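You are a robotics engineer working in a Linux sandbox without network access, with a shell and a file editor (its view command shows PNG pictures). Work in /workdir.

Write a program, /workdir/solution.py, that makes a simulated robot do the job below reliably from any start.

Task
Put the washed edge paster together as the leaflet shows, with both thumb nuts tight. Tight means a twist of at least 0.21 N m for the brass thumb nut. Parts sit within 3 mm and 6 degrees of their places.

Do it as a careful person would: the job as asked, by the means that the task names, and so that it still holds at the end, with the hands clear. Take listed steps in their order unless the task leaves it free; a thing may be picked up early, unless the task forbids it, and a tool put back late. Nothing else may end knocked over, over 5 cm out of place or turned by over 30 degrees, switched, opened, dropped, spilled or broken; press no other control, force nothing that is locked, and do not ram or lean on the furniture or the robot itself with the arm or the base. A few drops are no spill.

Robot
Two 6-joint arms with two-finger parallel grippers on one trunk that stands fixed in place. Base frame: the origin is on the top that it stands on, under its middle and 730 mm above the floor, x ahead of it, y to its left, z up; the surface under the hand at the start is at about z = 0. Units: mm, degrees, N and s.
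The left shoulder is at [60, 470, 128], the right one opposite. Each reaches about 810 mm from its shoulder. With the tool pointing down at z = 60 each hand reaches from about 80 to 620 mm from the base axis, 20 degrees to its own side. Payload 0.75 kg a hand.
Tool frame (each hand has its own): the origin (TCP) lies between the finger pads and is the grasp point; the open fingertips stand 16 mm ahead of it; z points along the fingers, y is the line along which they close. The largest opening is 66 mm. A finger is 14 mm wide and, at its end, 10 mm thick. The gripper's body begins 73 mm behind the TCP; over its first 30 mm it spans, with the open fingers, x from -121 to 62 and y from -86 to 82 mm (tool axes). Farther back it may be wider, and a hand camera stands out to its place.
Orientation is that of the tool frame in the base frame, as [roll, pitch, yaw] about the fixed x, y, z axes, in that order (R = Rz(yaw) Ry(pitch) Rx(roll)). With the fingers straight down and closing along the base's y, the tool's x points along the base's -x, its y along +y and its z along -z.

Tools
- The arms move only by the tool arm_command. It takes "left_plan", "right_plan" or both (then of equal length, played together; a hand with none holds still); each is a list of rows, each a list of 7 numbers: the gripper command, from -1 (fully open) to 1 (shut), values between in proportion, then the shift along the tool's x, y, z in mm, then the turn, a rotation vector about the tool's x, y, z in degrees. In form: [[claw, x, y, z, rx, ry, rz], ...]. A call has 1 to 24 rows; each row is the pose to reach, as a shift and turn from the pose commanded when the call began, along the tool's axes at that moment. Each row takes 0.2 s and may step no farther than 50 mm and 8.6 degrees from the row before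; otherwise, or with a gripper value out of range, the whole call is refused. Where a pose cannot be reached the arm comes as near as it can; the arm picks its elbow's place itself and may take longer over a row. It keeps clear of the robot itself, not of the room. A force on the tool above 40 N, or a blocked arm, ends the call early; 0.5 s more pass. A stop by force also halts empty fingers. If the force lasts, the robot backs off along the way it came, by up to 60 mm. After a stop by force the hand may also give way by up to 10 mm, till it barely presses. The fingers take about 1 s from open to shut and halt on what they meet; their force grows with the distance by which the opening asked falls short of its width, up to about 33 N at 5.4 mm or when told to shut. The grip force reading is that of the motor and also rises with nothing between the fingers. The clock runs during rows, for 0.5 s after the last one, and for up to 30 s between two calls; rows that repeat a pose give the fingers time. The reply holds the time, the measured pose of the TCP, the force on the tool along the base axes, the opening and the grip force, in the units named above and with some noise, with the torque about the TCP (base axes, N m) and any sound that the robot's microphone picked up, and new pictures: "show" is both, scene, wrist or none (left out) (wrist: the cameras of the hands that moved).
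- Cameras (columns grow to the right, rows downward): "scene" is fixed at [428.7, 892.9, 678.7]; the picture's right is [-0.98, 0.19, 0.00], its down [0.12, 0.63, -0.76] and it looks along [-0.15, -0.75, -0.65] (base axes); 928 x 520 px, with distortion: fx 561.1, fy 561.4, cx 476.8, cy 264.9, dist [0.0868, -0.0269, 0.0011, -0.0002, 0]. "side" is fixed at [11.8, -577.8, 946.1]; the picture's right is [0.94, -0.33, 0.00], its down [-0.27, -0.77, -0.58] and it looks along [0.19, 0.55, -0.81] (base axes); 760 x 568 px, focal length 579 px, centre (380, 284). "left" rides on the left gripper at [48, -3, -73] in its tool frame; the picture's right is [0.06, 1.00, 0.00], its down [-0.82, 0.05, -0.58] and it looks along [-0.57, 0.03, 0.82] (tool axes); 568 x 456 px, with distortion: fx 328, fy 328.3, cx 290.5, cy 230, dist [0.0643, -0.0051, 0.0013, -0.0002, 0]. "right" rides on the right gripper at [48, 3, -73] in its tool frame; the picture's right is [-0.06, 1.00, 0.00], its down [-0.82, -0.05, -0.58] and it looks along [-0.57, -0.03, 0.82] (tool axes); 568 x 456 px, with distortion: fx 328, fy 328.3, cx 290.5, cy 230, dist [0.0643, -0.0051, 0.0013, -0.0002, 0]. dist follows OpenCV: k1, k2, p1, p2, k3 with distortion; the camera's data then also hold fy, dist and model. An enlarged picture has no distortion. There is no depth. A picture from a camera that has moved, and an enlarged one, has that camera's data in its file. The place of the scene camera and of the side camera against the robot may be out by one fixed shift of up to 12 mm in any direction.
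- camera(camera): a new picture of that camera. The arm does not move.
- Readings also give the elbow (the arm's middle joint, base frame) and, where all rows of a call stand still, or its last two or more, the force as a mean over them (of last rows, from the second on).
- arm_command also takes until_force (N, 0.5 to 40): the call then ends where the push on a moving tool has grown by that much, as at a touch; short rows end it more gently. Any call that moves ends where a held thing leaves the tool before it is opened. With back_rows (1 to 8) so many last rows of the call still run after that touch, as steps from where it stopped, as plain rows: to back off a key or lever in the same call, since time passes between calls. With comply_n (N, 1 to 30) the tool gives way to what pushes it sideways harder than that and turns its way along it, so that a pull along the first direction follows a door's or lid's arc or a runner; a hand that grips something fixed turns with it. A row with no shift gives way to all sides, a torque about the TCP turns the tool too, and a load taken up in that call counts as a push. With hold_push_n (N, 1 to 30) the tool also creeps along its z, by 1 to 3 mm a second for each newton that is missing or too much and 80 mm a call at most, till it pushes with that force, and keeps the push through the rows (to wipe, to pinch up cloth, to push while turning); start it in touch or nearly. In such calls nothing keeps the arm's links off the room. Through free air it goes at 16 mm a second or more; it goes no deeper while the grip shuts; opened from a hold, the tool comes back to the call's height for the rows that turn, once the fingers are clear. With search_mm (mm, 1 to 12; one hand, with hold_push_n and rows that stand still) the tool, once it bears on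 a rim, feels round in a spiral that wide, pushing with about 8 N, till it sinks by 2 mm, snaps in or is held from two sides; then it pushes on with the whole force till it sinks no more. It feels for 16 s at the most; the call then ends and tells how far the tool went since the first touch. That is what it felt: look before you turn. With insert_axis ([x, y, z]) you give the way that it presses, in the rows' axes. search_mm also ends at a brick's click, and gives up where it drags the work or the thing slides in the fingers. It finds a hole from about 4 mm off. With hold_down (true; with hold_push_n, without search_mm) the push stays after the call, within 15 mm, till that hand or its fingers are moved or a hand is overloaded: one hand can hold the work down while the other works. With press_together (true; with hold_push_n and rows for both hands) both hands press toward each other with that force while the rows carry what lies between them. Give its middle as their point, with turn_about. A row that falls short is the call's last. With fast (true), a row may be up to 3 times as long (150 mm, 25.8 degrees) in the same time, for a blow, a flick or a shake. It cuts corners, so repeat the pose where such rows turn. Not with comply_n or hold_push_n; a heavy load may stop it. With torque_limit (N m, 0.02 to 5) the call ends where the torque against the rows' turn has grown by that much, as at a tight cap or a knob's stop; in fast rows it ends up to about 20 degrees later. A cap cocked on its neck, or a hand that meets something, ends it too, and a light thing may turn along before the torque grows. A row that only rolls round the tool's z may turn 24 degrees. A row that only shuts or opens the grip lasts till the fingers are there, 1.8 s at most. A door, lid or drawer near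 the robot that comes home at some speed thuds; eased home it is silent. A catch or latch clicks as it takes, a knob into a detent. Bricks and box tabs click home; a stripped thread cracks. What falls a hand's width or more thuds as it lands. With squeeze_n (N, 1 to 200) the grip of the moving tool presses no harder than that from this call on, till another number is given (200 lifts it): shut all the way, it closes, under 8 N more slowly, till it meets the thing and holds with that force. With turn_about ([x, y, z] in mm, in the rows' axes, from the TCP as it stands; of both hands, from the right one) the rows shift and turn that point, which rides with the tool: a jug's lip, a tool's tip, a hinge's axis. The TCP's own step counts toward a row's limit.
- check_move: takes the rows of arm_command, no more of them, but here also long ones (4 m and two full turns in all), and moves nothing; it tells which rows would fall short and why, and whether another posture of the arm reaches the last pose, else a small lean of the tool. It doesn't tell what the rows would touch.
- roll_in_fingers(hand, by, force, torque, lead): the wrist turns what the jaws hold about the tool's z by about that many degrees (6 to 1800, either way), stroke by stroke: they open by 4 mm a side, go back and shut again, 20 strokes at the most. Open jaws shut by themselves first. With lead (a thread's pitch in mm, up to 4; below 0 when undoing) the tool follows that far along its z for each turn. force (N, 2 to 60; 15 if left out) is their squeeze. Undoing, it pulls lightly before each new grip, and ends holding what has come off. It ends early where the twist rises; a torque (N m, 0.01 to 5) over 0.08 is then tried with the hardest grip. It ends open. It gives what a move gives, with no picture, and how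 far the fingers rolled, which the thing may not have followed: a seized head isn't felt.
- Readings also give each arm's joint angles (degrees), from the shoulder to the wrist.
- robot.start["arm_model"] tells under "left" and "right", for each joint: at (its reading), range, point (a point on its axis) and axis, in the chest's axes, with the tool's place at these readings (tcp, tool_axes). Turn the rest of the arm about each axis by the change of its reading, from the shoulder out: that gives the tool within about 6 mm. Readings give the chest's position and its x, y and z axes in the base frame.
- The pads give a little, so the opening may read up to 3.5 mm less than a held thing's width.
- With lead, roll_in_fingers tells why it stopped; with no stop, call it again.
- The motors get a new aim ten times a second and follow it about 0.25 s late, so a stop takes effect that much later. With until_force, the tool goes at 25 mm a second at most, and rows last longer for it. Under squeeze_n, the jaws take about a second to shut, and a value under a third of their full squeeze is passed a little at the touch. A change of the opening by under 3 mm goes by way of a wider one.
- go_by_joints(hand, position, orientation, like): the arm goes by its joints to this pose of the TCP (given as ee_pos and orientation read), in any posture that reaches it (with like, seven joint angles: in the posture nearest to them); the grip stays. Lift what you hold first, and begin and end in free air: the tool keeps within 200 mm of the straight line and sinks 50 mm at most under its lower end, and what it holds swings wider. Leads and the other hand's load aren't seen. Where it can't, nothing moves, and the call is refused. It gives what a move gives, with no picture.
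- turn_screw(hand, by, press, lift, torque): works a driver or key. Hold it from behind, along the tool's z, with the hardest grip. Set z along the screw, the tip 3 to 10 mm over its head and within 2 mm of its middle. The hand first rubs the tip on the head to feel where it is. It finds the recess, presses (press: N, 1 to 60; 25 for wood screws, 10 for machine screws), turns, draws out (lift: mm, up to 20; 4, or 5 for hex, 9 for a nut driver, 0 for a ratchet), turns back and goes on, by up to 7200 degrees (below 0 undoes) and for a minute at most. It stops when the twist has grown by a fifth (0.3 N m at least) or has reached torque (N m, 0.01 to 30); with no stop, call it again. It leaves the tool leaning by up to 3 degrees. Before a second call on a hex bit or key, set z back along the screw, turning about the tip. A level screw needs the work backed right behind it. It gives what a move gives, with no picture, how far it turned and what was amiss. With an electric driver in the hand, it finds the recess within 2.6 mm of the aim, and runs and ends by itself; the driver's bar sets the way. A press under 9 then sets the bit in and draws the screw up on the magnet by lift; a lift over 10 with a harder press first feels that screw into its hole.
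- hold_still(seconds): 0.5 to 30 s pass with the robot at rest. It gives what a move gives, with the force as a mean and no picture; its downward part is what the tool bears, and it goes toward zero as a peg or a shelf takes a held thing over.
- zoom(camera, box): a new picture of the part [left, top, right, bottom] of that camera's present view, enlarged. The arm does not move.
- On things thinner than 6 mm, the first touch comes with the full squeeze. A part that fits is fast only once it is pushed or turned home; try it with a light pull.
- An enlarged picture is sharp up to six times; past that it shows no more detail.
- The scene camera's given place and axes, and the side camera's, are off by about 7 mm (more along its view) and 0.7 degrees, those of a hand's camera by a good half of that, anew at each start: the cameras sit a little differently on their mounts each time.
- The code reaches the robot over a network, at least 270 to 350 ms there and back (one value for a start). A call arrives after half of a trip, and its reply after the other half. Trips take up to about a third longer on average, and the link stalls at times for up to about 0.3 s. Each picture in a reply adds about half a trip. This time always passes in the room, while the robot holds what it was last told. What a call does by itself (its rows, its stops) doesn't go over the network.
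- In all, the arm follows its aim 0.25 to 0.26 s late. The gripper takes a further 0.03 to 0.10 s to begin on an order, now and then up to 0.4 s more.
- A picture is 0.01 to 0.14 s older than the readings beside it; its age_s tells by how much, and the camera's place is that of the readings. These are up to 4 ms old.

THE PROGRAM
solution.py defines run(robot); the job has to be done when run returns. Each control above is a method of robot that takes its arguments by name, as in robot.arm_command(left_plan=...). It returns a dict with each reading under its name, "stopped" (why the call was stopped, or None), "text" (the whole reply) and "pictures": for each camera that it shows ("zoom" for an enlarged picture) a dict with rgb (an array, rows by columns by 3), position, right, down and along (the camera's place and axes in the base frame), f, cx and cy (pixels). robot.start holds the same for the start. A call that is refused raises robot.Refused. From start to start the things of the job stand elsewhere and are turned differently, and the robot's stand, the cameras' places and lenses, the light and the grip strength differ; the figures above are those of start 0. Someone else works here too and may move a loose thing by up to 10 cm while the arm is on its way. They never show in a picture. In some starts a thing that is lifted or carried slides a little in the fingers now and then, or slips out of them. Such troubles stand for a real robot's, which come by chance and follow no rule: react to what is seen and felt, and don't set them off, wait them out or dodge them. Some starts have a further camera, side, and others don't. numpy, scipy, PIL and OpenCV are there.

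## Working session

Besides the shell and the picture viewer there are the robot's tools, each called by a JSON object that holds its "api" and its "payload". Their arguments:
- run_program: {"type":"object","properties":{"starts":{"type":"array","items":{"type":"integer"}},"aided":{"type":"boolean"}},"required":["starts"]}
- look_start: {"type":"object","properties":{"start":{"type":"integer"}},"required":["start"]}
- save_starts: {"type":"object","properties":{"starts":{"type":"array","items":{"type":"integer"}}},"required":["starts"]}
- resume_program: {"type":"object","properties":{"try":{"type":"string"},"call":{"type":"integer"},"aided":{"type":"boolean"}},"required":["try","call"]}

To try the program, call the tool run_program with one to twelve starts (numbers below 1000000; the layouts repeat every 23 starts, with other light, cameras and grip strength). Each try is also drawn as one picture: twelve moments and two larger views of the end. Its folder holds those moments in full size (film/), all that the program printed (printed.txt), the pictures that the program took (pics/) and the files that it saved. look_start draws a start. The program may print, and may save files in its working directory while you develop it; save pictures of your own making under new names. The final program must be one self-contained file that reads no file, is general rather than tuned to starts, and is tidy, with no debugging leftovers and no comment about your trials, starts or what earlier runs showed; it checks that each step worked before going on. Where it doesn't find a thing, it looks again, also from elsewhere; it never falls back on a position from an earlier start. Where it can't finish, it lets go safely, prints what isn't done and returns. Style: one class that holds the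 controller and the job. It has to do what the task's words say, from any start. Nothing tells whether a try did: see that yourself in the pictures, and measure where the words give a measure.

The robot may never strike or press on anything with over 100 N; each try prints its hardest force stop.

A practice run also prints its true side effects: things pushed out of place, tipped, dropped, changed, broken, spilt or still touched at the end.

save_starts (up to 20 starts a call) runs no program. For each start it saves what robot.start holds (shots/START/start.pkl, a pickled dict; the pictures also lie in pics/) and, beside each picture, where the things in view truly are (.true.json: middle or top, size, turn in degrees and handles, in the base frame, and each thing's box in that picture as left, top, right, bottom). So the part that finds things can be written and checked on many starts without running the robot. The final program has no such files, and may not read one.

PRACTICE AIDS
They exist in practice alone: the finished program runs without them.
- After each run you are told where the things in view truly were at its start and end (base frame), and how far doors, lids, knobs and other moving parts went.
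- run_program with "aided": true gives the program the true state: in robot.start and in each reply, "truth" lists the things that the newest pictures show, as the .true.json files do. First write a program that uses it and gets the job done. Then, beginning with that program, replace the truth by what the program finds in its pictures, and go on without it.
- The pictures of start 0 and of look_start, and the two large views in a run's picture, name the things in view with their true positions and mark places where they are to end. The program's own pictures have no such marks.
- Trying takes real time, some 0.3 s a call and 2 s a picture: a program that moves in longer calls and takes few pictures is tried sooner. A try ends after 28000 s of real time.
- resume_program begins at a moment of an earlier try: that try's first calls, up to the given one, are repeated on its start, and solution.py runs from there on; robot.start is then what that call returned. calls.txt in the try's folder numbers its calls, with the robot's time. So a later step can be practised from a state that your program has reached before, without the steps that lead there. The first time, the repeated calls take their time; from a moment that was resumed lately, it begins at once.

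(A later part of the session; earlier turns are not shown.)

```bash
cd /workdir && wc -l src/*.py && ls runs | tail -20 && cat src/g_job.py | head -c 29000
```

```text
   182 src/a_geom.py
   263 src/b_view.py
   246 src/c_models.py
   170 src/d_arm.py
   392 src/e_plan.py
   287 src/f_find.py
   897 src/g_job.py
  2437 total
039_start105
039_start112
040_start102
040_start108
040_start113
040_start114
040_start117
040_start92
040_start95
040_start96
041_start100
041_start103
041_start104
041_start106
041_start122
041_start93
041_start97
041_start98
042_start122
043_start93


# ---------------------------------------------------------------- the robot and its job

class EdgePasterJob:
    def __init__(self, robot):
        self.robot = robot
        self.troubles = (RuntimeError, robot.Refused)
        self.arms = [make_arm(hand, robot.start) for hand in ("left", "right")]
        self.frame = None
        self.things = []
        self.shunned = []
        self.mirages = []
        self.lost_at = {}
        self.frame_in_doubt = False

    # ------------------------------------------------------------ moving

    def note(self, reply):
        for arm in self.arms:
            arm.reading = read_joints(reply, arm.hand, arm.drawn_shoulder)
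            arm.opening = max(reply[arm.hand + "_opening"], 0.0)
        return reply

    def resume(self, arm, reply):
        """After a call that moved the arm by itself, take its aim to be where it stands."""
        sag = gravity_sag(arm.reading)
        measured = "commanded pose is now the measured one" in reply["text"]
        arm.intent, arm.aim = arm.reading, arm.reading - (0 if measured else sag)
        arm.leaning, arm.adrift = np.sign(sag) * measured, True

    def anchor(self, arm):
        """Rows tell only changes of the aim. In free air, tell the arm the aim itself, and bend a straight elbow."""
        bend = (40 - arm.reading[2]) / (TUCKED[2] - arm.reading[2]) if arm.reading[2] < LOWEST[2] else 0.0
        joints = np.clip(arm.reading + bend * (TUCKED - arm.reading) * (0, 1, 1, 0, 1, 0), LOWEST, HIGHEST)
        aim = joints - gravity_sag(joints)
        tool = tool_pose(arm.drawn_shoulder, aim)
        try:
            self.note(self.robot.go_by_joints(
                hand=arm.hand, position=tool[:3, 3].tolist(), like=np.insert(aim * JOINT_SIGNS[arm.hand], 2, 0).tolist(),
                orientation=Rotation.from_matrix(tool[:3, :3]).as_euler("xyz", degrees=True).tolist()))
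        except self.robot.Refused as refusal:
            print(refusal)
            return
        arm.aim, arm.leaning, arm.adrift = aim, np.zeros(6), False

    def play(self, arm, rows, **limit):
        """Play rows. Being stopped is a trouble unless a limit asked for it, and so is falling short."""
        reply = self.note(self.robot.arm_command(**{arm.hand + "_plan": rows}, show="none", **limit))
        short = "out of reach" in reply["text"]
        if reply["stopped"] or short:
            self.resume(arm, reply)
        if short or (reply["stopped"] and not limit):
            raise RuntimeError(f"the {arm.hand} hand was held up: {reply['stopped'] or 'out of reach'}")
        return reply

    def permits(self, arm, tool, opening):
        """Whether the robot lets the hand come down to this pose. It is asked where that is near its own body."""
        inward = toward_body(arm, tool, opening)
        if inward is None:
            return True
        goal = lean_into_reach(arm, shift(*4 * inward) @ tool)
        if goal is None:
            return False
        for other in self.arms:
            self.park(other)
        down = climb(arm, goal, CRUISE_HEIGHT)[::2][:10][::-1]
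        back, claw = inv(tool_pose(arm.drawn_shoulder, arm.aim)), 1 - 2 * opening / WIDE_OPEN
        rows = [[claw] + to_step(back @ tool_pose(arm.drawn_shoulder, joints - gravity_sag(joints))).tolist()
                for joints in [*np.linspace(arm.reading, down[0], 14)[1:-1], *down]]
        return "fall short" not in self.robot.check_move(**{arm.hand + "_plan": rows})["text"]

    def send(self, arm, aims):
        """Play these joint aims, one a row."""
        for first in range(0, len(aims), 22):
            back, batch = inv(tool_pose(arm.drawn_shoulder, arm.aim)), aims[first:first + 22]
            self.play(arm, [[arm.claw] + to_step(back @ tool_pose(arm.drawn_shoulder, aim)).tolist() for aim in batch])
            arm.aim = batch[-1]

    def follow(self, arm, path, pace=30.0, touching=False):
        """Lead the joints along a path, at most pace mm a row, aiming past it by their sag and friction.

        In free air the path starts from the readings. In touch it starts from what was last intended, so that
        the arm keeps pressing."""
        start = farthest = arm.intent if touching else arm.reading
        lead, aims = arm.aim + gravity_sag(start) - start, [arm.aim]
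        trust = np.where(np.abs(path[-1] - start) > JOINT_PLAY, 0.0 if touching else 0.6, 0.0)
        for joints in path:
            ahead = joints - farthest
            turns = (np.abs(ahead) > JOINT_PLAY) & (ahead * arm.leaning <= 0)
            arm.leaning = np.where(turns, np.sign(ahead), arm.leaning)
            farthest = np.where(ahead * arm.leaning > 0, joints, farthest)
            slack = np.where(turns, 1.0, trust) * (arm.leaning * friction_lag(joints) - lead)
            if len(aims) == 1 and np.any(turns):
                aims.append(arm.aim + 0.8 * slack)
            lead, trust = lead + slack, 0.0
            aims.append(joints - gravity_sag(joints) + lead)
        arm.intent = path[-1]
        self.send(arm, paced(arm, np.array(aims), pace))

    def relax(self, arm):
        """Stop pressing, so that the hand does not spring away when it lets go."""
        self.send(arm, paced(arm, np.array([arm.aim, arm.reading - gravity_sag(arm.reading)]), 8.0))
        arm.intent, arm.leaning = arm.reading, np.zeros(6)

    def glide(self, arm, tool, pace=12.0, touching=False):
        """Move the tool in a straight line."""
        start = tool_at(arm, arm.intent if touching else arm.reading)
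        step = to_step(inv(start) @ tool)
        count = int(max(np.linalg.norm(step[:3]) / 8, np.linalg.norm(step[3:]) / 6)) + 1
        path = [lean_into_reach(arm, start @ from_step(step * (k + 1) / count)) for k in range(count)]
        if any(joints is None for joints in path):
            raise RuntimeError(f"the {arm.hand} hand cannot reach there")
        self.follow(arm, path, pace, touching)

    def ease(self, arm, tool, point=FINGERTIP * Z):
        """Make a last small correction."""
        goal = fine_step(arm, tool, point)
        if goal is None:
            raise RuntimeError(f"the {arm.hand} hand cannot reach there")
        self.follow(arm, [goal], 6.0)

    def travel(self, arm, goal):
        if goal is None:
            raise RuntimeError(f"the {arm.hand} hand cannot reach there")
        if arm.adrift and underside(arm, arm.reading) > 130:
            self.anchor(arm)
        self.follow(arm, find_route(arm, goal, self.obstacles(arm.load)))

    def set_jaws(self, arm, opening):
        arm.claw = float(np.clip(1 - 2 * opening / WIDE_OPEN, -1, 1))
        self.note(self.robot.arm_command(**{arm.hand + "_plan": [[arm.claw] + [0] * 6]}, show="none"))

    def open_wide(self, arm):
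        if not arm.load and (arm.claw > -1 or arm.opening < WIDE_OPEN - 2):
            self.rise(arm)
            self.set_jaws(arm, WIDE_OPEN)

    def rise(self, arm):
        """Go straight up, above everything on the table."""
        path = climb(arm, arm.reading, CRUISE_HEIGHT)[1:]
        if path:
            self.follow(arm, path, 12.0)

    def park(self, arm):
        if np.abs(arm.reading - TUCKED).max() > 5:
            self.travel(arm, TUCKED)

    def take_turn(self, arm):
        for other in self.arms:
            if other is not arm:
                self.park(other)

    def obstacles(self, *but):
        things = [(thing.kind.shape, thing.pose) for thing in self.things if not any(thing is other for other in but)]
        if not self.known(LEAFLET):
            things.append((BACK_OF_TABLE, np.eye(4)))
        return things + [(MAST, np.eye(4))] + [(PEDESTAL, arm.shoulder) for arm in self.arms]

    # ------------------------------------------------------------ looking

    def known(self, kind):
        return [thing for thing in self.things if thing.kind is kind]

    def loose(self):
        return [thing for thing in self.things if not thing.seat and len(thing.kind.grasps)]

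    def screens(self, *but):
        return [(shape, pose, 0.7) for shape, pose in self.obstacles(*but) if shape is not BACK_OF_TABLE]

    def look(self, arm):
        view = make_view(self.robot.camera(camera=arm.hand)["pictures"][arm.hand])
        joints = solve_joints(arm.drawn_shoulder, view.pose @ inv(arm.drawn_mount))
        shot = place_shot(Record(view=view, arm=arm, joints=joints, opening=round(arm.opening)))
        if arm.load:
            arm.load.pose = shot.tool @ arm.load.in_hand
        return shot

    def look_around(self, arm, places, shots, need, distance):
        """Add pictures, one at a time, until the places have been seen that well."""
        for _ in range(6):
            wanted = np.full(len(places), need)
            for shot in shots:
                shown = sight(shot.arm, shot.camera[None], places)[0]
                for thing in self.known(FRAME) + self.known(LEAFLET):
                    back = inv(thing.pose)
                    shown *= ~hidden_by(thing.kind.shape, carry(back, shot.camera[:3, 3]), carry(back, places + 5 * Z))
                wanted -= shown
            goal = next_view(arm, places, wanted, distance, self.obstacles())
            if goal is None:
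                return
            self.take_turn(arm)
            self.open_wide(arm)
            self.travel(arm, goal)
            shots.append(self.look(arm))
            yield shots[-1]

    def look_over(self, places, shots, need, distance):
        """Let each arm look at the places on its side."""
        for arm in sorted(self.arms, key=lambda arm: -np.abs(arm.reading - TUCKED).max()):
            reach = np.linalg.norm(places[:, :2] - arm.shoulder[:2, 3], axis=1)
            own = (places[:, 1] * np.sign(arm.shoulder[1, 3]) >= 0) & (reach > 120) & (reach < 680)
            if own.any():
                list(self.look_around(arm, places[own], shots, need, distance))

    def fit(self, shot, thing, spread, guess=None):
        return fit_shape([(shot.view, shot.camera, [shot.fingers] + self.screens(thing))], thing.kind.shape,
                         thing.pose if guess is None else guess, spread)

    def refit(self, shot, thing, narrow, wide, guess=None):
        """Fit a thing that has most likely stayed within the narrow spread, but may have slipped within the wide."""
        stayed = self.fit(shot, thing, narrow, guess)
        slipped = self.fit(shot, thing, wide, guess)
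        return slipped if slipped.support > stayed.support + 0.12 else stayed

    def find_frame(self, arm, shots):
        """Look around until a picture shows the frame, and take its rough pose from that."""
        middle = TABLE[np.linalg.norm(TABLE[:, :2] - (290, 0), axis=1) < 230]
        for shot in self.look_around(arm, middle, [], 2.0, 410):
            shots.append(shot)
            guesses = [proposal.pose @ half for proposal in propose([shot], FRAME, FRAME.rests, [])[:2]
                       for half in HALF_TURNS]
            fits = [fit_shape([(shot.view, shot.camera, [shot.fingers])], FRAME.shape, guess,
                              spread_of((5, 5, 12), 3.0)) for guess in guesses]
            best = max(fits, key=lambda fit: fit.support, default=None)
            print("frame:", [round(fit.support, 2) for fit in fits])
            if best and best.support > 0.58 and best.count > 200:
                ray = best.pose[:3, 3] - shot.camera[:3, 3]
                return shift(*best.pose[:3, 3] - ray * best.pose[2, 3] / ray[2]) @ turn(Z, yaw_of(best.pose))
        return None

    def circle_frame(self, arm):
        """Pictures of the frame from six postures that differ as much as may be."""
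        self.take_turn(arm)
        self.open_wide(arm)
        postures = looking_postures(arm, [self.frame.pose[:3, 3] + 30 * Z], (290, 340), (0, 15, 32))[0]
        chosen, apart, shots = [], 1000 - strain(arm, postures), []
        for _ in range(6):
            joints = first_free(arm, postures[np.argsort(-apart)], self.obstacles())
            if joints is None:
                raise RuntimeError(f"the {arm.hand} hand cannot get a look at the frame")
            chosen.append(joints)
            apart = np.minimum(apart, np.linalg.norm((postures - joints) * (1, 1, 1, 1, 1, 0.3), axis=1))
        while chosen:
            self.travel(arm, chosen.pop(int(np.argmin([np.abs(goal - arm.reading).max() for goal in chosen]))))
            shots.append(self.look(arm))
        return shots

    def calibrate(self, arm, shots, sightings):
        """Learn how the camera sits on the hand from the fingertips, and how the arm truly stands from the frame."""
        arm.mount = find_mount([shot.view for shot in shots], arm.drawn_mount)
        before = len(sightings)
        self.frame.pose, covariance = fit_errors(self.arms, sightings, self.frame.pose)
        for shot in shots:
            effects = error_effects(self.arms, arm, shot.joints, self.frame.pose)
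            spread = root_of(effects @ covariance @ effects.T + np.diag([2] * 3 + [0.2] * 3))
            fit = self.fit(place_shot(shot), self.frame, spread)
            print(f"{arm.hand} calibration: {fit.support:.2f}", to_step(inv(self.frame.pose) @ fit.pose).round(1))
            if fit.support > 0.5:
                sightings.append((arm, shot.joints, inv(shot.camera) @ fit.pose, fit.covariance))
                self.frame.pose, covariance = fit_errors(self.arms, sightings, self.frame.pose)
        print(f"{arm.hand} errors {np.linalg.norm(arm.errors):.1f}", self.frame.pose[:2, 3], yaw_of(self.frame.pose))
        return len(sightings) - before >= 4 and np.linalg.norm(arm.errors) < 8

    def survey(self):
        """Find the frame, calibrate both arms on it, and find everything else."""
        for first in self.arms * 2:
            shots, sightings, self.things = [], [], []
            pose = self.find_frame(first, shots)
            if pose is None:
                continue
            self.frame = make_thing(FRAME, pose)
            self.things.append(self.frame)
            for arm in sorted(self.arms, key=lambda arm: arm is not first):
                shots += self.circle_frame(arm)
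                if not self.calibrate(arm, shots[-6:], sightings):
                    break
            else:
                shots = [place_shot(shot) for shot in shots]
                for need in (1.0, 2.0, 3.0):
                    self.look_over(TABLE, shots, need, 410)
                    if self.take_stock(shots, STOCK, int(need > 1)):
                        break
                return True
            for arm in self.arms:
                with_errors(arm, 0 * arm.errors)
        raise RuntimeError("the frame was not found")

    def take_stock(self, shots, stock, effort):
        """Find in the pictures what is missing of the stock. Tells whether all of it is known now."""
        for kind, count in stock:
            while len(self.known(kind)) < count:
                fit = find_kind(shots, kind, self.screens(), self.mirages, max(effort, kind is NUT))
                fit = fit or (effort and self.unmask(shots, kind))
                if not fit:
                    break
                self.things.append(make_thing(kind, fit.pose, len(stock) == 1))
        return all(len(self.known(kind)) >= count for kind, count in stock)

    def unmask(self, shots, kind):
        """The fit of a thing that was taken for something else, which is then forgotten; or None."""
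        others = [thing for thing in self.loose() if thing.kind is not kind]
        screens = self.screens(*others)
        fit = find_kind(shots, kind, screens, self.mirages, 1)
        rivals = [other for other in others if fit and gap_between(other.kind.shape, other.pose, kind.shape, fit.pose) < -4]
        if not rivals or any(confirm(shots, rival.kind, rival.pose, screens).quality > fit.quality - 0.03 for rival in rivals):
            return None
        for rival in rivals:
            self.forget(rival)
        return fit

    def forget(self, thing):
        self.things = [other for other in self.things if other is not thing]
        self.lost_at[thing.kind.name] = thing.pose[:2, 3]

    def search(self, kind):
        """Look for what is missing of a kind, in ever wider circles round where it was last known to be."""
        shots, stock = [], [entry for entry in STOCK if entry[0] is kind]
        distances = np.linalg.norm(TABLE[:, :2] - self.lost_at.get(kind.name, (250, 0)), axis=1)
        for radius, need, distance in ((130, 1.5, 300), (280, 1.5, 380), (0, 0, 0), (2000, 1.0, 410), (2000, 2.5, 340)):
            if radius:
                self.look_over(TABLE[distances < radius], shots, need, distance)
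            else:
                shots += self.circle_frame(self.arms[int(self.frame.pose[1, 3] < 0)])
            if shots and self.take_stock(shots, stock, 2):
                return

    def find_moved_frame(self):
        """Look from above for the frame, which is not where it was."""
        parts, shots = [thing for thing in self.things if thing.seat], []
        for need in (1.5, 3.0):
            self.look_over(TABLE[np.linalg.norm(TABLE[:, :2] - self.frame.pose[:2, 3], axis=1) < 200], shots, need, 380)
            others = self.screens(self.frame, *parts)
            fits = []
            for pose in [self.frame.pose] + [proposal.pose for proposal in propose(shots, FRAME, FRAME.rests, others)[:3]]:
                mounted = [(part.kind.shape, pose @ inv(self.frame.pose) @ part.pose, 2.0) for part in parts]
                fits.append(confirm(shots, FRAME, pose, others + mounted))
            best = max(fits, key=lambda fit: fit.quality)
            print("  frame again:", [round(fit.quality, 2) for fit in fits], to_step(inv(self.frame.pose) @ best.pose).round(1))
            if best.quality > 0.55:
                self.move_frame(flattened(best.pose))
                return
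        raise RuntimeError("the frame was not found again")

    def move_frame(self, pose):
        change, self.frame.pose = pose @ inv(self.frame.pose), pose
        for thing in self.things:
            if thing.seat:
                thing.pose = change @ thing.pose

    def refit_frame(self, shot):
        """Update the frame's pose, and that of the parts in it, from a close picture."""
        flat = flattened(self.frame.pose)
        fit = self.refit(shot, self.frame, spread_of(0.5, (0.1, 0.1, 0.2)), spread_of((5, 5, 0.7), (0.2, 0.2, 2.5)), flat)
        print(f"  frame: {fit.support:.2f} of {fit.count}", to_step(inv(flat) @ fit.pose).round(1))
        if fit.count < 40:
            return
        if fit.support < 0.42:
            self.frame_in_doubt = True
            raise RuntimeError("the frame is not where it was")
        self.move_frame(fit.pose)

    def refit_loose(self, shot, thing):
        """Update the pose of a part that lies about where it is thought to."""
        degrees = min(6, 300 / thing.kind.shape.radius)
        fit = self.refit(shot, thing, resting_spread(thing.kind, thing.pose, 4, degrees, 2),
                         spread_of(6, degrees, shift(*thing.kind.centre)))
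        print(f"  {thing.kind.name}: {fit.support:.2f} of {fit.count}", to_step(inv(thing.pose) @ fit.pose).round(1))
        if fit.support < 0.45:
            return False
        thing.pose = fit.pose
        return True

    def refit_load(self, shot, arm):
        """Update how the part sits between the fingers. Tells whether it was seen there, and has not swung round."""
        thing = arm.load
        if not self.holds(arm, thing):
            raise RuntimeError(f"the {thing.kind.name} has left the fingers")
        pads = inv(thing.in_hand) @ shift(PAD_MIDDLE, 0, FINGERTIP - 4)
        wide = spread_of((5, 0.5, 4), (1, 10, 1), pads)
        fit = self.refit(shot, thing, spread_of((1.0, 0.4, 0.5), (0.5, 2.0, 0.5), pads), wide)
        if fit.support < 0.5:
            swung = max((self.fit(shot, thing, wide, thing.pose @ pads @ turn(Y, angle) @ inv(pads))
                         for angle in (-90, -70, -50, -30, 30, 50, 70, 90)), key=lambda fit: fit.support)
            fit = swung if swung.support > max(fit.support + 0.15, 0.5) else fit
        print(f"  held {thing.kind.name}: {fit.support:.2f} of {fit.count}",
              to_step(inv(shot.tool) @ fit.pose @ inv(thing.in_hand)).round(1), arm.opening)
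        if fit.support < 0.3:
            return False
        swing = np.linalg.norm(to_step(inv(thing.pose) @ fit.pose)[3:])
        thing.pose, thing.in_hand = fit.pose, inv(shot.tool) @ fit.pose
        return swing < 40

    def check_load(self, shot, arm):
        if not self.refit_load(shot, arm):
            raise RuntimeError(f"the {arm.load.kind.name} is not in the fingers as it should be")

    # ------------------------------------------------------------ handling parts

    def seat_stops(self, thing, seat, entry):
        kind, obstacles = thing.kind, self.obstacles(thing)
        place, stroke = self.frame.pose @ shift(*seat), entry - seat[2] + 6
        return [make_stop(arm, kind, place, obstacles, self.permits, self.shunned, stroke, True) for arm in self.arms]

    def plan_move(self, things, seats, entry):
        """Pair the loose parts with the free seats. Gives a part, its seat and the next move that brings it nearer."""
        pairs = {}
        for i, thing in enumerate(things):
            sources = [make_stop(arm, thing.kind, thing.pose, self.obstacles(thing), self.permits, self.shunned)
                       for arm in self.arms]
            for j, seat in enumerate(seats):
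                targets = self.seat_stops(thing, seat, entry)
                move = cheapest(best_move(source, target) for source, target in zip(sources, targets))
                pairs[i, j] = Record(thing=thing, seat=seat, sources=sources, targets=targets, move=move,
                                     cost=min(move.cost, 12.0) if move else 12.0)
        pair = pairs[min(pairs, key=lambda key: 1.01 * pairs[key].cost + sum(
            other.cost for (i, j), other in pairs.items() if i != key[0] and j != key[1]))]
        kind, obstacles, move = pair.thing.kind, self.obstacles(pair.thing), pair.move
        if pair.cost > 5:
            relay = relay_moves(pair.sources, pair.targets, obstacles, kind.rests)
            if relay and (move is None or relay.cost + 3 < move.cost):
                move = relay
        move = move or relay_moves(pair.sources, [], obstacles, righting_rests(kind, pair.thing.pose))
        if move:
            print(f"{kind.name}: {move.arm.hand} hand, cost {move.cost:.1f}, to the {'frame' if move.target.seat else 'table'}")
        return pair.thing, pair.seat, move

    def push_free(self, thing):
        """Push a part that no hand can take a little way across the table."""
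        push = plan_push(self.arms, thing.kind, thing.pose, self.obstacles(thing), self.permits)
        if push is None:
            raise RuntimeError(f"no hand can get at the {thing.kind.name}")
        arm = push.arm
        self.take_turn(arm)
        self.rise(arm)
        self.set_jaws(arm, 2)
        self.travel(arm, lean_into_reach(arm, raised(push.start, 40)))
        self.come_down(arm, push.start)
        for share in (0.5, 1.0):
            self.glide(arm, shift(*share * push.stroke) @ push.start, 6.0)
        self.glide(arm, shift(*0.9 * push.stroke + 10 * Z) @ push.start, 6.0)
        thing.pose = shift(*push.stroke) @ thing.pose
        self.rise(arm)

    def holds(self, arm, thing):
        return -4.5 < arm.opening - thing.kind.widths[thing.grasp] < 2.5

    def come_down(self, arm, tool):
        """Lower the hand to this pose from not far above it, and stop if it meets something on the way."""
        for height in (max(tool_at(arm, arm.reading)[2, 3] - tool[2, 3] - 12, 12), 12, 6, 2):
            if height < 12 or tool_at(arm, arm.reading)[2, 3] > tool[2, 3] + height + 3:
                self.glide(arm, raised(tool, height))
            if np.linalg.norm((tool_at(arm, arm.reading) - raised(tool, height))[:3, 3]) > 5 + height / 3:
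                raise RuntimeError(f"something is in the way of the {arm.hand} hand")
        self.ease(arm, raised(tool, 0.4))

    def grip(self, arm, thing, opening):
        """Come down on a part from just above it, and shut the fingers on it."""
        grasp = thing.kind.grasps[thing.grasp]
        tool = thing.pose @ grasp
        self.set_jaws(arm, opening)
        self.come_down(arm, tool)
        print("  at the part", to_step(inv(tool) @ tool_at(arm, arm.reading)).round(1))
        self.set_jaws(arm, 0)
        print(f"  closed to {arm.opening:.1f} on {thing.kind.widths[thing.grasp]}")
        if not self.holds(arm, thing):
            self.set_jaws(arm, opening)
            raise RuntimeError(f"the fingers missed the {thing.kind.name}")
        miss = to_step(inv(tool_at(arm, arm.reading)) @ tool) * (1, 0, 1, 0, 1, 0)
        thing.in_hand, arm.load = from_step(miss) @ inv(grasp), thing

    def look_closely(self, arm, thing):
        """Hold the open hand as near over a part as there is room, and update its pose and its neighbours'."""
        kind, hand, obstacles = thing.kind, hand_shape(WIDE_OPEN), self.obstacles(thing)
        tool = thing.pose @ kind.grasps[thing.grasp]
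        least = highest_point(kind.shape, thing.pose) + 25 - lowest_point(hand, tool)
        rise = max([least] + [height + 10 for height in least + np.arange(0, 90, 10)
                              if gap_to(obstacles, hand, raised(tool, height)) < 6])
        self.take_turn(arm)
        self.open_wide(arm)
        self.travel(arm, lean_into_reach(arm, raised(tool, rise)))
        shot = self.look(arm)
        if not self.refit_loose(shot, thing):
            self.mirages.append(thing)
            raise RuntimeError(f"the {kind.name} is not where it was")
        for other in self.loose() + self.known(CRADLE):
            if other is not thing and gap_between(hand, tool, other.kind.shape, other.pose) < 10:
                self.refit_loose(shot, other)
        return shot

    def pick(self, thing, move):
        """Take a part up, unless a close look shows that the plan does not hold. Tells whether it did."""
        arm, kind, opening = move.arm, thing.kind, approach_opening(thing.kind, move.grasp)
        thing.pose, thing.grasp = move.take, move.grasp
        try:
            shot = self.look_closely(arm, thing)
            if kind is TROUGH and abs(thing.pose[2, 2]) > 0.95 and looks_hollow(shot, thing.pose) != (thing.pose[2, 2] > 0):
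                thing.pose = thing.pose @ shift(z=kind.shape.high[2]) @ turn(X, 180)
                return False
            if not np.isfinite(room_cost(arm, thing.pose @ kind.grasps[move.grasp], opening, self.obstacles(thing), 0.0)):
                self.shunned.append(move.take @ kind.grasps[move.grasp])
                return False
            self.grip(arm, thing, opening)
        except self.troubles:
            self.shunned.append(move.take @ kind.grasps[move.grasp])
            self.forget(thing)
            raise
        thing.origin = thing.pose
        self.bring_load(arm, raised(thing.pose, 22), 8.0)
        self.check_load(self.look(arm), arm)
        return True

    def load_miss(self, arm, pose):
        """The step, in base axes, from the pose that the load should have to the one that it has."""
        held = tool_at(arm, arm.reading) @ arm.load.in_hand
        return np.r_[held[:3, 3] - pose[:3, 3], to_step(held @ inv(pose))[3:]]

    def bring_load(self, arm, pose, pace=6.0, touching=False):
        self.glide(arm, pose @ inv(arm.load.in_hand), pace, touching)
        print(f"    z {pose[2, 3]:.1f} miss", self.load_miss(arm, pose).round(1))

    def let_go(self, arm):
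        thing = arm.load
        thing.pose = tool_at(arm, arm.reading) @ thing.in_hand
        self.relax(arm)
        self.set_jaws(arm, release_opening(thing.kind, thing.grasp))
        arm.load = None
        rise = highest_point(thing.kind.shape, thing.pose) + 8 - underside(arm, arm.reading)
        self.glide(arm, raised(tool_at(arm, arm.reading), rise), 6.0)

    def put_down(self, arm, pose):
        thing = arm.load
        self.travel(arm, lean_into_reach(arm, raised(pose, 30) @ inv(thing.in_hand)))
        as_planned = self.refit_load(self.look(arm), arm)
        if not as_planned:
            pose = raised(thing.pose, -lowest_point(thing.kind.shape, thing.pose))
        for height in (16, 8, 3, -1.5):
            self.bring_load(arm, raised(pose, height))
            if self.load_miss(arm, raised(pose, height))[2] > 6.5:
                break
        self.let_go(arm)
        thing.pose, thing.seat, thing.sought = shift(*(thing.pose - pose)[:2, 3]) @ pose, None, False
        if height > 0 or not as_planned:
            self.forget(thing)

    def load_effects(self, arm):
        return tool_effects(arm.shoulder, arm.reading + arm.zeros, arm.load.in_hand[:3, 3])

    def line_up(self, arm, pose):
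        """Hold the load just so far over a pose, and so far aside, that the shoulder alone 
```

```bash
cd /workdir && cat src/g_job.py | tail -c +29001 | head -c 29000
```

```text
will bring it there."""
        effects = self.load_effects(arm)
        arc = effects[:3, 1] / effects[2, 1]
        self.bring_load(arm, shift(*5 * arc) @ pose)
        for tries in range(5):
            miss = self.load_miss(arm, pose)
            print("    lining up", (miss[:3] - arc * miss[2] * (1, 1, 0)).round(1), miss[3:].round(1))
            if np.linalg.norm(miss[:2] - arc[:2] * miss[2]) < 0.45 + 0.05 * tries and 0.8 < miss[2] < 5.5:
                break
            hover = shift(*arc * (miss[2] if 1.5 < miss[2] < 4.5 else 3.5)) @ pose
            self.ease(arm, hover @ inv(arm.load.in_hand), arm.load.in_hand[:3, 3])

    def dip(self, arm, pose, press, sway=0.0):
        """Lower the load toward press mm under a pose, and tell by how much it got under it.

        Only the shoulder presses, so that the load does not skid where it bears. The wrist may sway it from finger to
        finger, since that does not turn it between the pads."""
        effects, goal = self.load_effects(arm), arm.reading - gravity_sag(arm.reading)
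        goal[1] += friction_lag(arm.reading)[1] - (self.load_miss(arm, pose)[2] + press) / effects[2, 1]
        aims = np.linspace(arm.aim, goal, 13 if sway else 3)[1:]
        if sway:
            way = np.linalg.solve(effects[[0, 1, 5], 3:], np.r_[tool_at(arm, arm.reading)[:2, 1], 0])
            phases = np.linspace(0, 4 * np.pi, 13)[1:]
            aims[:, 3:] += np.outer(sway * np.sin(phases), way) + np.outer(np.sin(phases / 2), (0, 0, 1))
        self.send(arm, aims)
        arm.intent, arm.leaning = arm.reading, np.eye(6)[1]
        print(f"    dip {press} {sway} z {pose[2, 3]:.1f}", self.load_miss(arm, pose).round(1))
        return -self.load_miss(arm, pose)[2]

    def enter(self, arm, pose):
        """Try to get the load past the lip on which it would bear in this pose."""
        self.line_up(arm, pose)
        depth = self.dip(arm, pose, 4.5)
        if depth < 3:
            depth = self.dip(arm, pose, 4, 3.5)
        if 1.2 < depth < 3:
            depth = self.dip(arm, pose, 6.5)
        return depth >= 3

    def sink(self, arm, pose):
        """Press the load, which the frame now guides, down to a pose. Tells whether it got there."""
        self.bring_load(arm, raised(pose, -2), 4.0, True)
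        for press, sway in ((4, 0), (4, 4), (6, 5), (7, 0)):
            if self.load_miss(arm, pose)[2] < 0:
                break
            self.dip(arm, raised(pose, max(self.load_miss(arm, pose)[2] - 3, 0)), press, sway)
        return self.load_miss(arm, pose)[2] < 0

    def seat_pose(self, seat, twin, height=None):
        return self.frame.pose @ shift(seat[0], seat[1], seat[2] if height is None else height) @ twin

    def vantage(self, arm, tool):
        """A posture level with this pose of the tool, and near it, from which edges of the frame show both ways."""
        options, obstacles = [], self.obstacles(arm.load)
        for offset in ((0, 0), (40, 0), (40, 40), (40, -40), (80, 0), (80, 50), (80, -50), (0, 60), (0, -60)):
            joints = lean_into_reach(arm, shift(*tool[:2, :2] @ offset) @ tool)
            if joints is None or (options and path_gap(arm, [joints], obstacles) < 20):
                continue
            there = tool_at(arm, joints)
            screens = self.screens(self.frame, arm.load) + [
                (arm.load.kind.shape, there @ arm.load.in_hand, 0.7), (finger_shape(round(arm.opening)), there, 1.0)]
            back = inv(there @ arm.mount)
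            edges = visible_edges(arm.lens, FRAME.shape, back @ self.frame.pose,
                                  [(shape, back @ pose, margin) for shape, pose, margin in screens])
            options.append((np.abs(FRAME.shape.edge.along[edges.index[edges.outer], :2]).sum(axis=0).min(), joints))
            if options[-1][0] > 35:
                break
        print("  vantage", [round(option[0]) for option in options])
        return max(options, key=lambda option: option[0], default=(0, None))[1]

    def look_at_seat(self, arm, seat_pose):
        """See where the load and the frame are, and that the hand will have room with the load as it is held."""
        shot, thing = self.look(arm), arm.load
        self.check_load(shot, arm)
        self.refit_frame(shot)
        tool = seat_pose() @ inv(thing.in_hand)
        print("  room", round(gap_to(self.obstacles(thing), hand_shape(release_opening(thing.kind, thing.grasp)), tool), 1))
        if not np.isfinite(room_cost(arm, tool, release_opening(thing.kind, thing.grasp), self.obstacles(thing), -2.0)):
            raise RuntimeError(f"the {thing.kind.name} has slid too far in the fingers")
        return shot

    def insert(self, arm, seat, twin, entry):
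        """Carry the load over its seat, see that the frame is still there, and set the load in."""
        thing = arm.load
        above = functools.partial(self.seat_pose, seat, twin)
        high = max(entry + 24, 132 - lowest_point(thing.kind.shape, twin))
        self.travel(arm, self.vantage(arm, above(high) @ inv(thing.in_hand)))
        self.look_at_seat(arm, above)
        if np.linalg.norm(self.load_miss(arm, above(high))[:2]) > 4:
            self.bring_load(arm, above(high), 20.0)
        for offsets in TRIALS:
            self.bring_load(arm, above(entry + 13), 12.0)
            shot = self.look_at_seat(arm, above)
            for offset in offsets:
                aside = shift(*shot.tool[:2, :2] @ offset)
                if self.enter(arm, aside @ above(entry)):
                    if self.sink(arm, above(seat[2] + 1.5)):
                        self.let_go(arm)
                        thing.pose, thing.seat, thing.twin, thing.arm = above(), seat, twin, arm
                        return
                    break
            self.relax(arm)
        self.frame_in_doubt = True
        self.shunned.append(above() @ thing.kind.grasps[thing.grasp])
        raise RuntimeError(f"the {thing.kind.name} does not go in")

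    def measure_seated(self, thing, arm, spread, content=lambda pose: True):
        """Fit a part that has been set into the frame: from above it and then, unless content with that, from aside."""
        self.take_turn(arm)
        self.rise(arm)
        self.open_wide(arm)
        fits = []
        for attempt in range(3):
            if attempt:
                postures = looking_postures(arm, [thing.pose[:3, 3]], (200, 250), (20, 35))[0]
                change = np.abs(postures - arm.reading).max(axis=1)
                self.travel(arm, first_free(arm, postures[np.argsort(np.abs(change - 80))], self.obstacles()))
            shot = self.look(arm)
            self.refit_frame(shot)
            fit = self.refit(shot, thing, spread, 3.5 * spread)
            print(f"  seated {thing.kind.name}: {fit.support:.2f} of {fit.count}",
                  to_step(inv(thing.pose) @ fit.pose).round(1))
            if fit.support > 0.4 and fit.count > 40:
                fits.append(fit)
                steps = [to_step(inv(thing.pose) @ fit.pose) for fit in fits]
                pose = thing.pose @ from_step(np.average(steps, axis=0, weights=[fit.support ** 3 for fit in fits]))
                if content(pose):
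                    break
        if not fits:
            self.forget(thing)
            raise RuntimeError(f"the {thing.kind.name} is not in its place")
        return pose

    def sits_right(self, thing, pose):
        place, slack = self.seat_pose(thing.seat, thing.twin), 1 + 0.12 * min(thing.resets, 2)
        x, y, z = (pose - place)[:3, 3]
        return (np.linalg.norm([x, y, max(z, 0)]) < 2.4 * slack
                and np.linalg.norm(to_step(inv(place) @ pose)[3:]) < 4.5 * slack)

    def check_seated(self, thing, entry):
        """See that a part sits in its place. If it does not, take it up and set it in again."""
        arm, kind = thing.arm, thing.kind
        thing.pose = self.measure_seated(thing, arm, spread_of((1, 1, 1.5), 1.5), functools.partial(self.sits_right, thing))
        if self.sits_right(thing, thing.pose):
            thing.pose, thing.done = self.seat_pose(thing.seat, thing.twin), True
            return
        thing.resets += 1
        print(f"The {kind.name} does not sit right.")
        tool = thing.pose @ kind.grasps[thing.grasp]
        self.set_jaws(arm, release_opening(kind, thing.grasp) + 3)
        self.travel(arm, lean_into_reach(arm, raised(tool, 128 - lowest_point(hand_shape(WIDE_OPEN), tool))))
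        self.grip(arm, thing, release_opening(kind, thing.grasp) + 3)
        self.bring_load(arm, raised(thing.pose, entry + 15 - thing.seat[2]))
        self.insert(arm, thing.seat, thing.twin, entry)

    # ------------------------------------------------------------ the nuts

    def roll(self, arm, degrees, step, **limit):
        """Turn the wrist alone, by at most 24 steps. Gives the twist that then opposes tightening."""
        count = min(int(abs(degrees) / step) + 1, 24)
        degrees = float(np.clip(degrees, -count * step, count * step))
        rows = [[arm.claw, 0, 0, 0, 0, 0, degrees * (k + 1) / count] for k in range(count)]
        reply = self.play(arm, rows, **limit)
        if not reply["stopped"]:
            arm.aim, arm.intent = arm.aim + degrees * np.eye(6)[5], arm.reading
        return Record(stopped=reply["stopped"],
                      twist=-tool_at(arm, arm.reading)[:3, 2] @ reply[arm.hand + "_wrist_torque"])

    def nut_grip(self, nut, foot):
        return self.frame.pose @ shift(nut.seat[0], nut.seat[1], foot + 6.5 + FINGERTIP) @ DOWN

    def plan_strokes(self, nut):
        """The arm that best reaches a nut from above, and the widest span through which its wrist can turn there."""
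        options = []
        for arm in self.arms:
            tool = self.nut_grip(nut, nut.seat[2])
            postures = [lean_into_reach(arm, tool @ turn(Z, half), 9.0) for half in (0, 180)]
            for joints in [joints for joints in postures if joints is not None][:1]:
                spans = [[]]
                for wrist in range(-160, 161, 10):
                    pose = tool_at(arm, np.r_[joints[:5], wrist])
                    if (gap_to(self.obstacles(nut), hand_shape(NUT_OPENING), pose, 10.0) > 6
                            and clear_of_body(arm, pose, NUT_OPENING)):
                        spans[-1].append(wrist)
                    else:
                        spans.append([])
                span = max(spans, key=len)
                if len(span) > 8:
                    cost = strain(arm, np.r_[joints[:5], 0]) + 20 / len(span) + 500 * (1 + pose[2, 2])
                    options.append(Record(arm=arm, cost=cost, first=span[0], last=span[-1],
                                          start=np.r_[joints[:5], span[0]]))
        if not options:
            raise RuntimeError("no hand can turn the thumb nut")
        return cheapest(options)

    def centre_on_nut(self, arm, nut, foot, heights):
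        """Bring the open fingers round the nut, by way of these heights over it, without turning the wrist."""
        for height in heights:
            tool, now = raised(self.nut_grip(nut, foot), height), tool_at(arm, arm.reading)
            tool = tool @ turn(Z, yaw_of(inv(tool) @ now))
            miss = (now - tool)[:3, 3]
            print("    at the nut", miss.round(1))
            if np.linalg.norm(miss) > 5:
                self.glide(arm, tool, 6.0)
            elif np.linalg.norm(miss[:2]) > 1.0 or abs(miss[2]) > 1.5:
                self.ease(arm, tool)

    def pull_tight(self, arm, idle, last):
        """Turn on in small steps. Gives the highest twist, beyond that of the idle wrist, that the nut has taken."""
        twists = []
        while arm.aim[5] < last + 3 and len(twists) < 24:
            twists.append(self.roll(arm, 2.5, 24).twist - idle)
            if min(twists[-2:]) > 1.4 * TIGHT or twists[-1] > 2 * TIGHT or (len(twists) > 5 and max(twists) < 0.08):
                break
        print("    twists", np.round(twists, 2))
        return max(twists, default=0.0)

    def screw_down(self, nut):
        """Run a nut down its stud, stroke by stroke, until it is tight, and see that it sits on the keeper plate."""
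        strokes = self.plan_strokes(nut)
        arm, foot = strokes.arm, nut.pose[2, 3]
        self.take_turn(arm)
        self.open_wide(arm)
        self.travel(arm, lean_into_reach(arm, raised(tool_at(arm, strokes.start), 30)))
        self.refit_frame(self.look(arm))
        self.set_jaws(arm, NUT_OPENING)
        self.centre_on_nut(arm, nut, foot, (12, 5, 1))
        idle, turned, twists = [0.05], 0.0, [0.0]
        while max(twists) < 1.4 * TIGHT and sum(twist > 1.15 * TIGHT for twist in twists) < 2 and turned < 8 * 360:
            self.roll(arm, strokes.first - arm.aim[5], 23)
            self.centre_on_nut(arm, nut, foot, (0, 0))
            self.set_jaws(arm, 0)
            if not self.holds(arm, nut):
                break
            start, felt = arm.reading[5], Record(stopped=None)
            while arm.aim[5] < strokes.last - 1 and not felt.stopped:
                felt = self.roll(arm, strokes.last - arm.aim[5], 20 if foot > KEEPER_TOP + 2.5 else 8, torque_limit=0.14)
                print(f"    wrist {arm.reading[5]:.0f} twist {felt.twist:.2f} foot {foot:.1f}")
                if not felt.stopped and felt.twist < 0.15:
                    idle.append(felt.twist)
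            if felt.stopped:
                twists.append(self.pull_tight(arm, np.median(idle), strokes.last))
            turned += max(arm.reading[5] - start, 120)
            foot = max(foot - THREAD_PITCH * (arm.reading[5] - start) / 360, KEEPER_TOP)
            self.relax(arm)
            self.set_jaws(arm, NUT_OPENING)
        self.set_jaws(arm, NUT_OPENING)
        self.glide(arm, raised(tool_at(arm, arm.reading), 20), 6.0)
        nut.pose = self.seat_pose(nut.seat, nut.twin, foot)
        foot = self.measure_seated(nut, arm, spread_of((0.3, 0.3, 1.5), 0.5))[2, 3] - self.frame.pose[2, 3]
        nut.pose = self.seat_pose(nut.seat, nut.twin, np.clip(foot, KEEPER_TOP, nut.seat[2]))
        if max(twists) < 1.15 * TIGHT or foot > KEEPER_TOP + 2.5:
            raise RuntimeError("the thumb nut is not tight yet")
        nut.tight = True

    # ------------------------------------------------------------ the job

    def recover(self):
        """After any trouble: both hands empty and above the things, and the frame's place known."""
        for arm in self.arms:
            thing = arm.load
            if thing:
                self.relax(arm)
                if not self.holds(arm, thing):
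                    self.drop_load(arm)
            elif arm.claw == 1:
                self.set_jaws(arm, arm.opening + 10)
            self.rise(arm)
            arm.adrift = True
        if self.frame_in_doubt:
            self.find_moved_frame()
            self.frame_in_doubt = False
        for arm in self.arms:
            if arm.load:
                self.put_down(arm, resting_place(arm, self.obstacles(arm.load)))

    def drop_load(self, arm):
        thing, arm.load = arm.load, None
        thing.pose = tool_at(arm, arm.reading) @ thing.in_hand
        self.forget(thing)

    def advance(self, kind, seats, entry):
        """Do the next thing that a step of the leaflet needs. Tells whether the step is complete."""
        for thing in self.known(kind):
            if thing.seat and not thing.done:
                self.check_seated(thing, entry)
                return False
            if thing.seat and kind is NUT and not thing.tight:
                self.screw_down(thing)
                return False
        seats = [seat for seat in seats if all(thing.seat != seat for thing in self.known(kind))]
        if not seats:
            return True
        if sum(not thing.seat for thing in self.known(kind)) < len(seats):
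            self.search(kind)
        things = [thing for thing in self.known(kind) if not thing.seat]
        if not things:
            raise RuntimeError(f"the {kind.name} was not found")
        thing, seat, move = self.plan_move(things, seats, entry)
        if move is None:
            if thing.sought:
                self.push_free(thing)
            self.forget(thing)
        elif self.pick(thing, move):
            if move.target.seat:
                self.insert(move.arm, seat, inv(self.frame.pose @ shift(*seat)) @ move.leave, entry)
            else:
                self.put_down(move.arm, move.leave)
        return False

    def persist(self, action, tries):
        """Repeat an action until it says that it is complete, recovering from troubles in between."""
        troubles = []
        for _ in range(tries):
            try:
                if troubles:
                    self.recover()
                if action():
                    return True
                troubles = []
            except self.troubles as trouble:
                print(f"Trouble: {trouble}.")
                troubles.append(str(trouble))
            if troubles[-5:] == troubles[-1:] * 5 and troubles:
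                break
        return False

    def withdraw(self):
        self.recover()
        for arm in self.arms:
            self.open_wide(arm)
            self.park(arm)
        return True

    def run(self):
        steps = list(STEPS)
        if self.persist(self.survey, 2):
            while steps and self.persist(functools.partial(self.advance, *steps[0]), 8 + 8 * len(steps[0][1])):
                steps.pop(0)
        self.persist(self.withdraw, 3)
        if steps:
            print("Not done:", ", ".join(kind.name for kind, _, _ in steps))
        else:
            print("The edge paster is put together, and both thumb nuts are tight.")


def run(robot):
    EdgePasterJob(robot).run()
```

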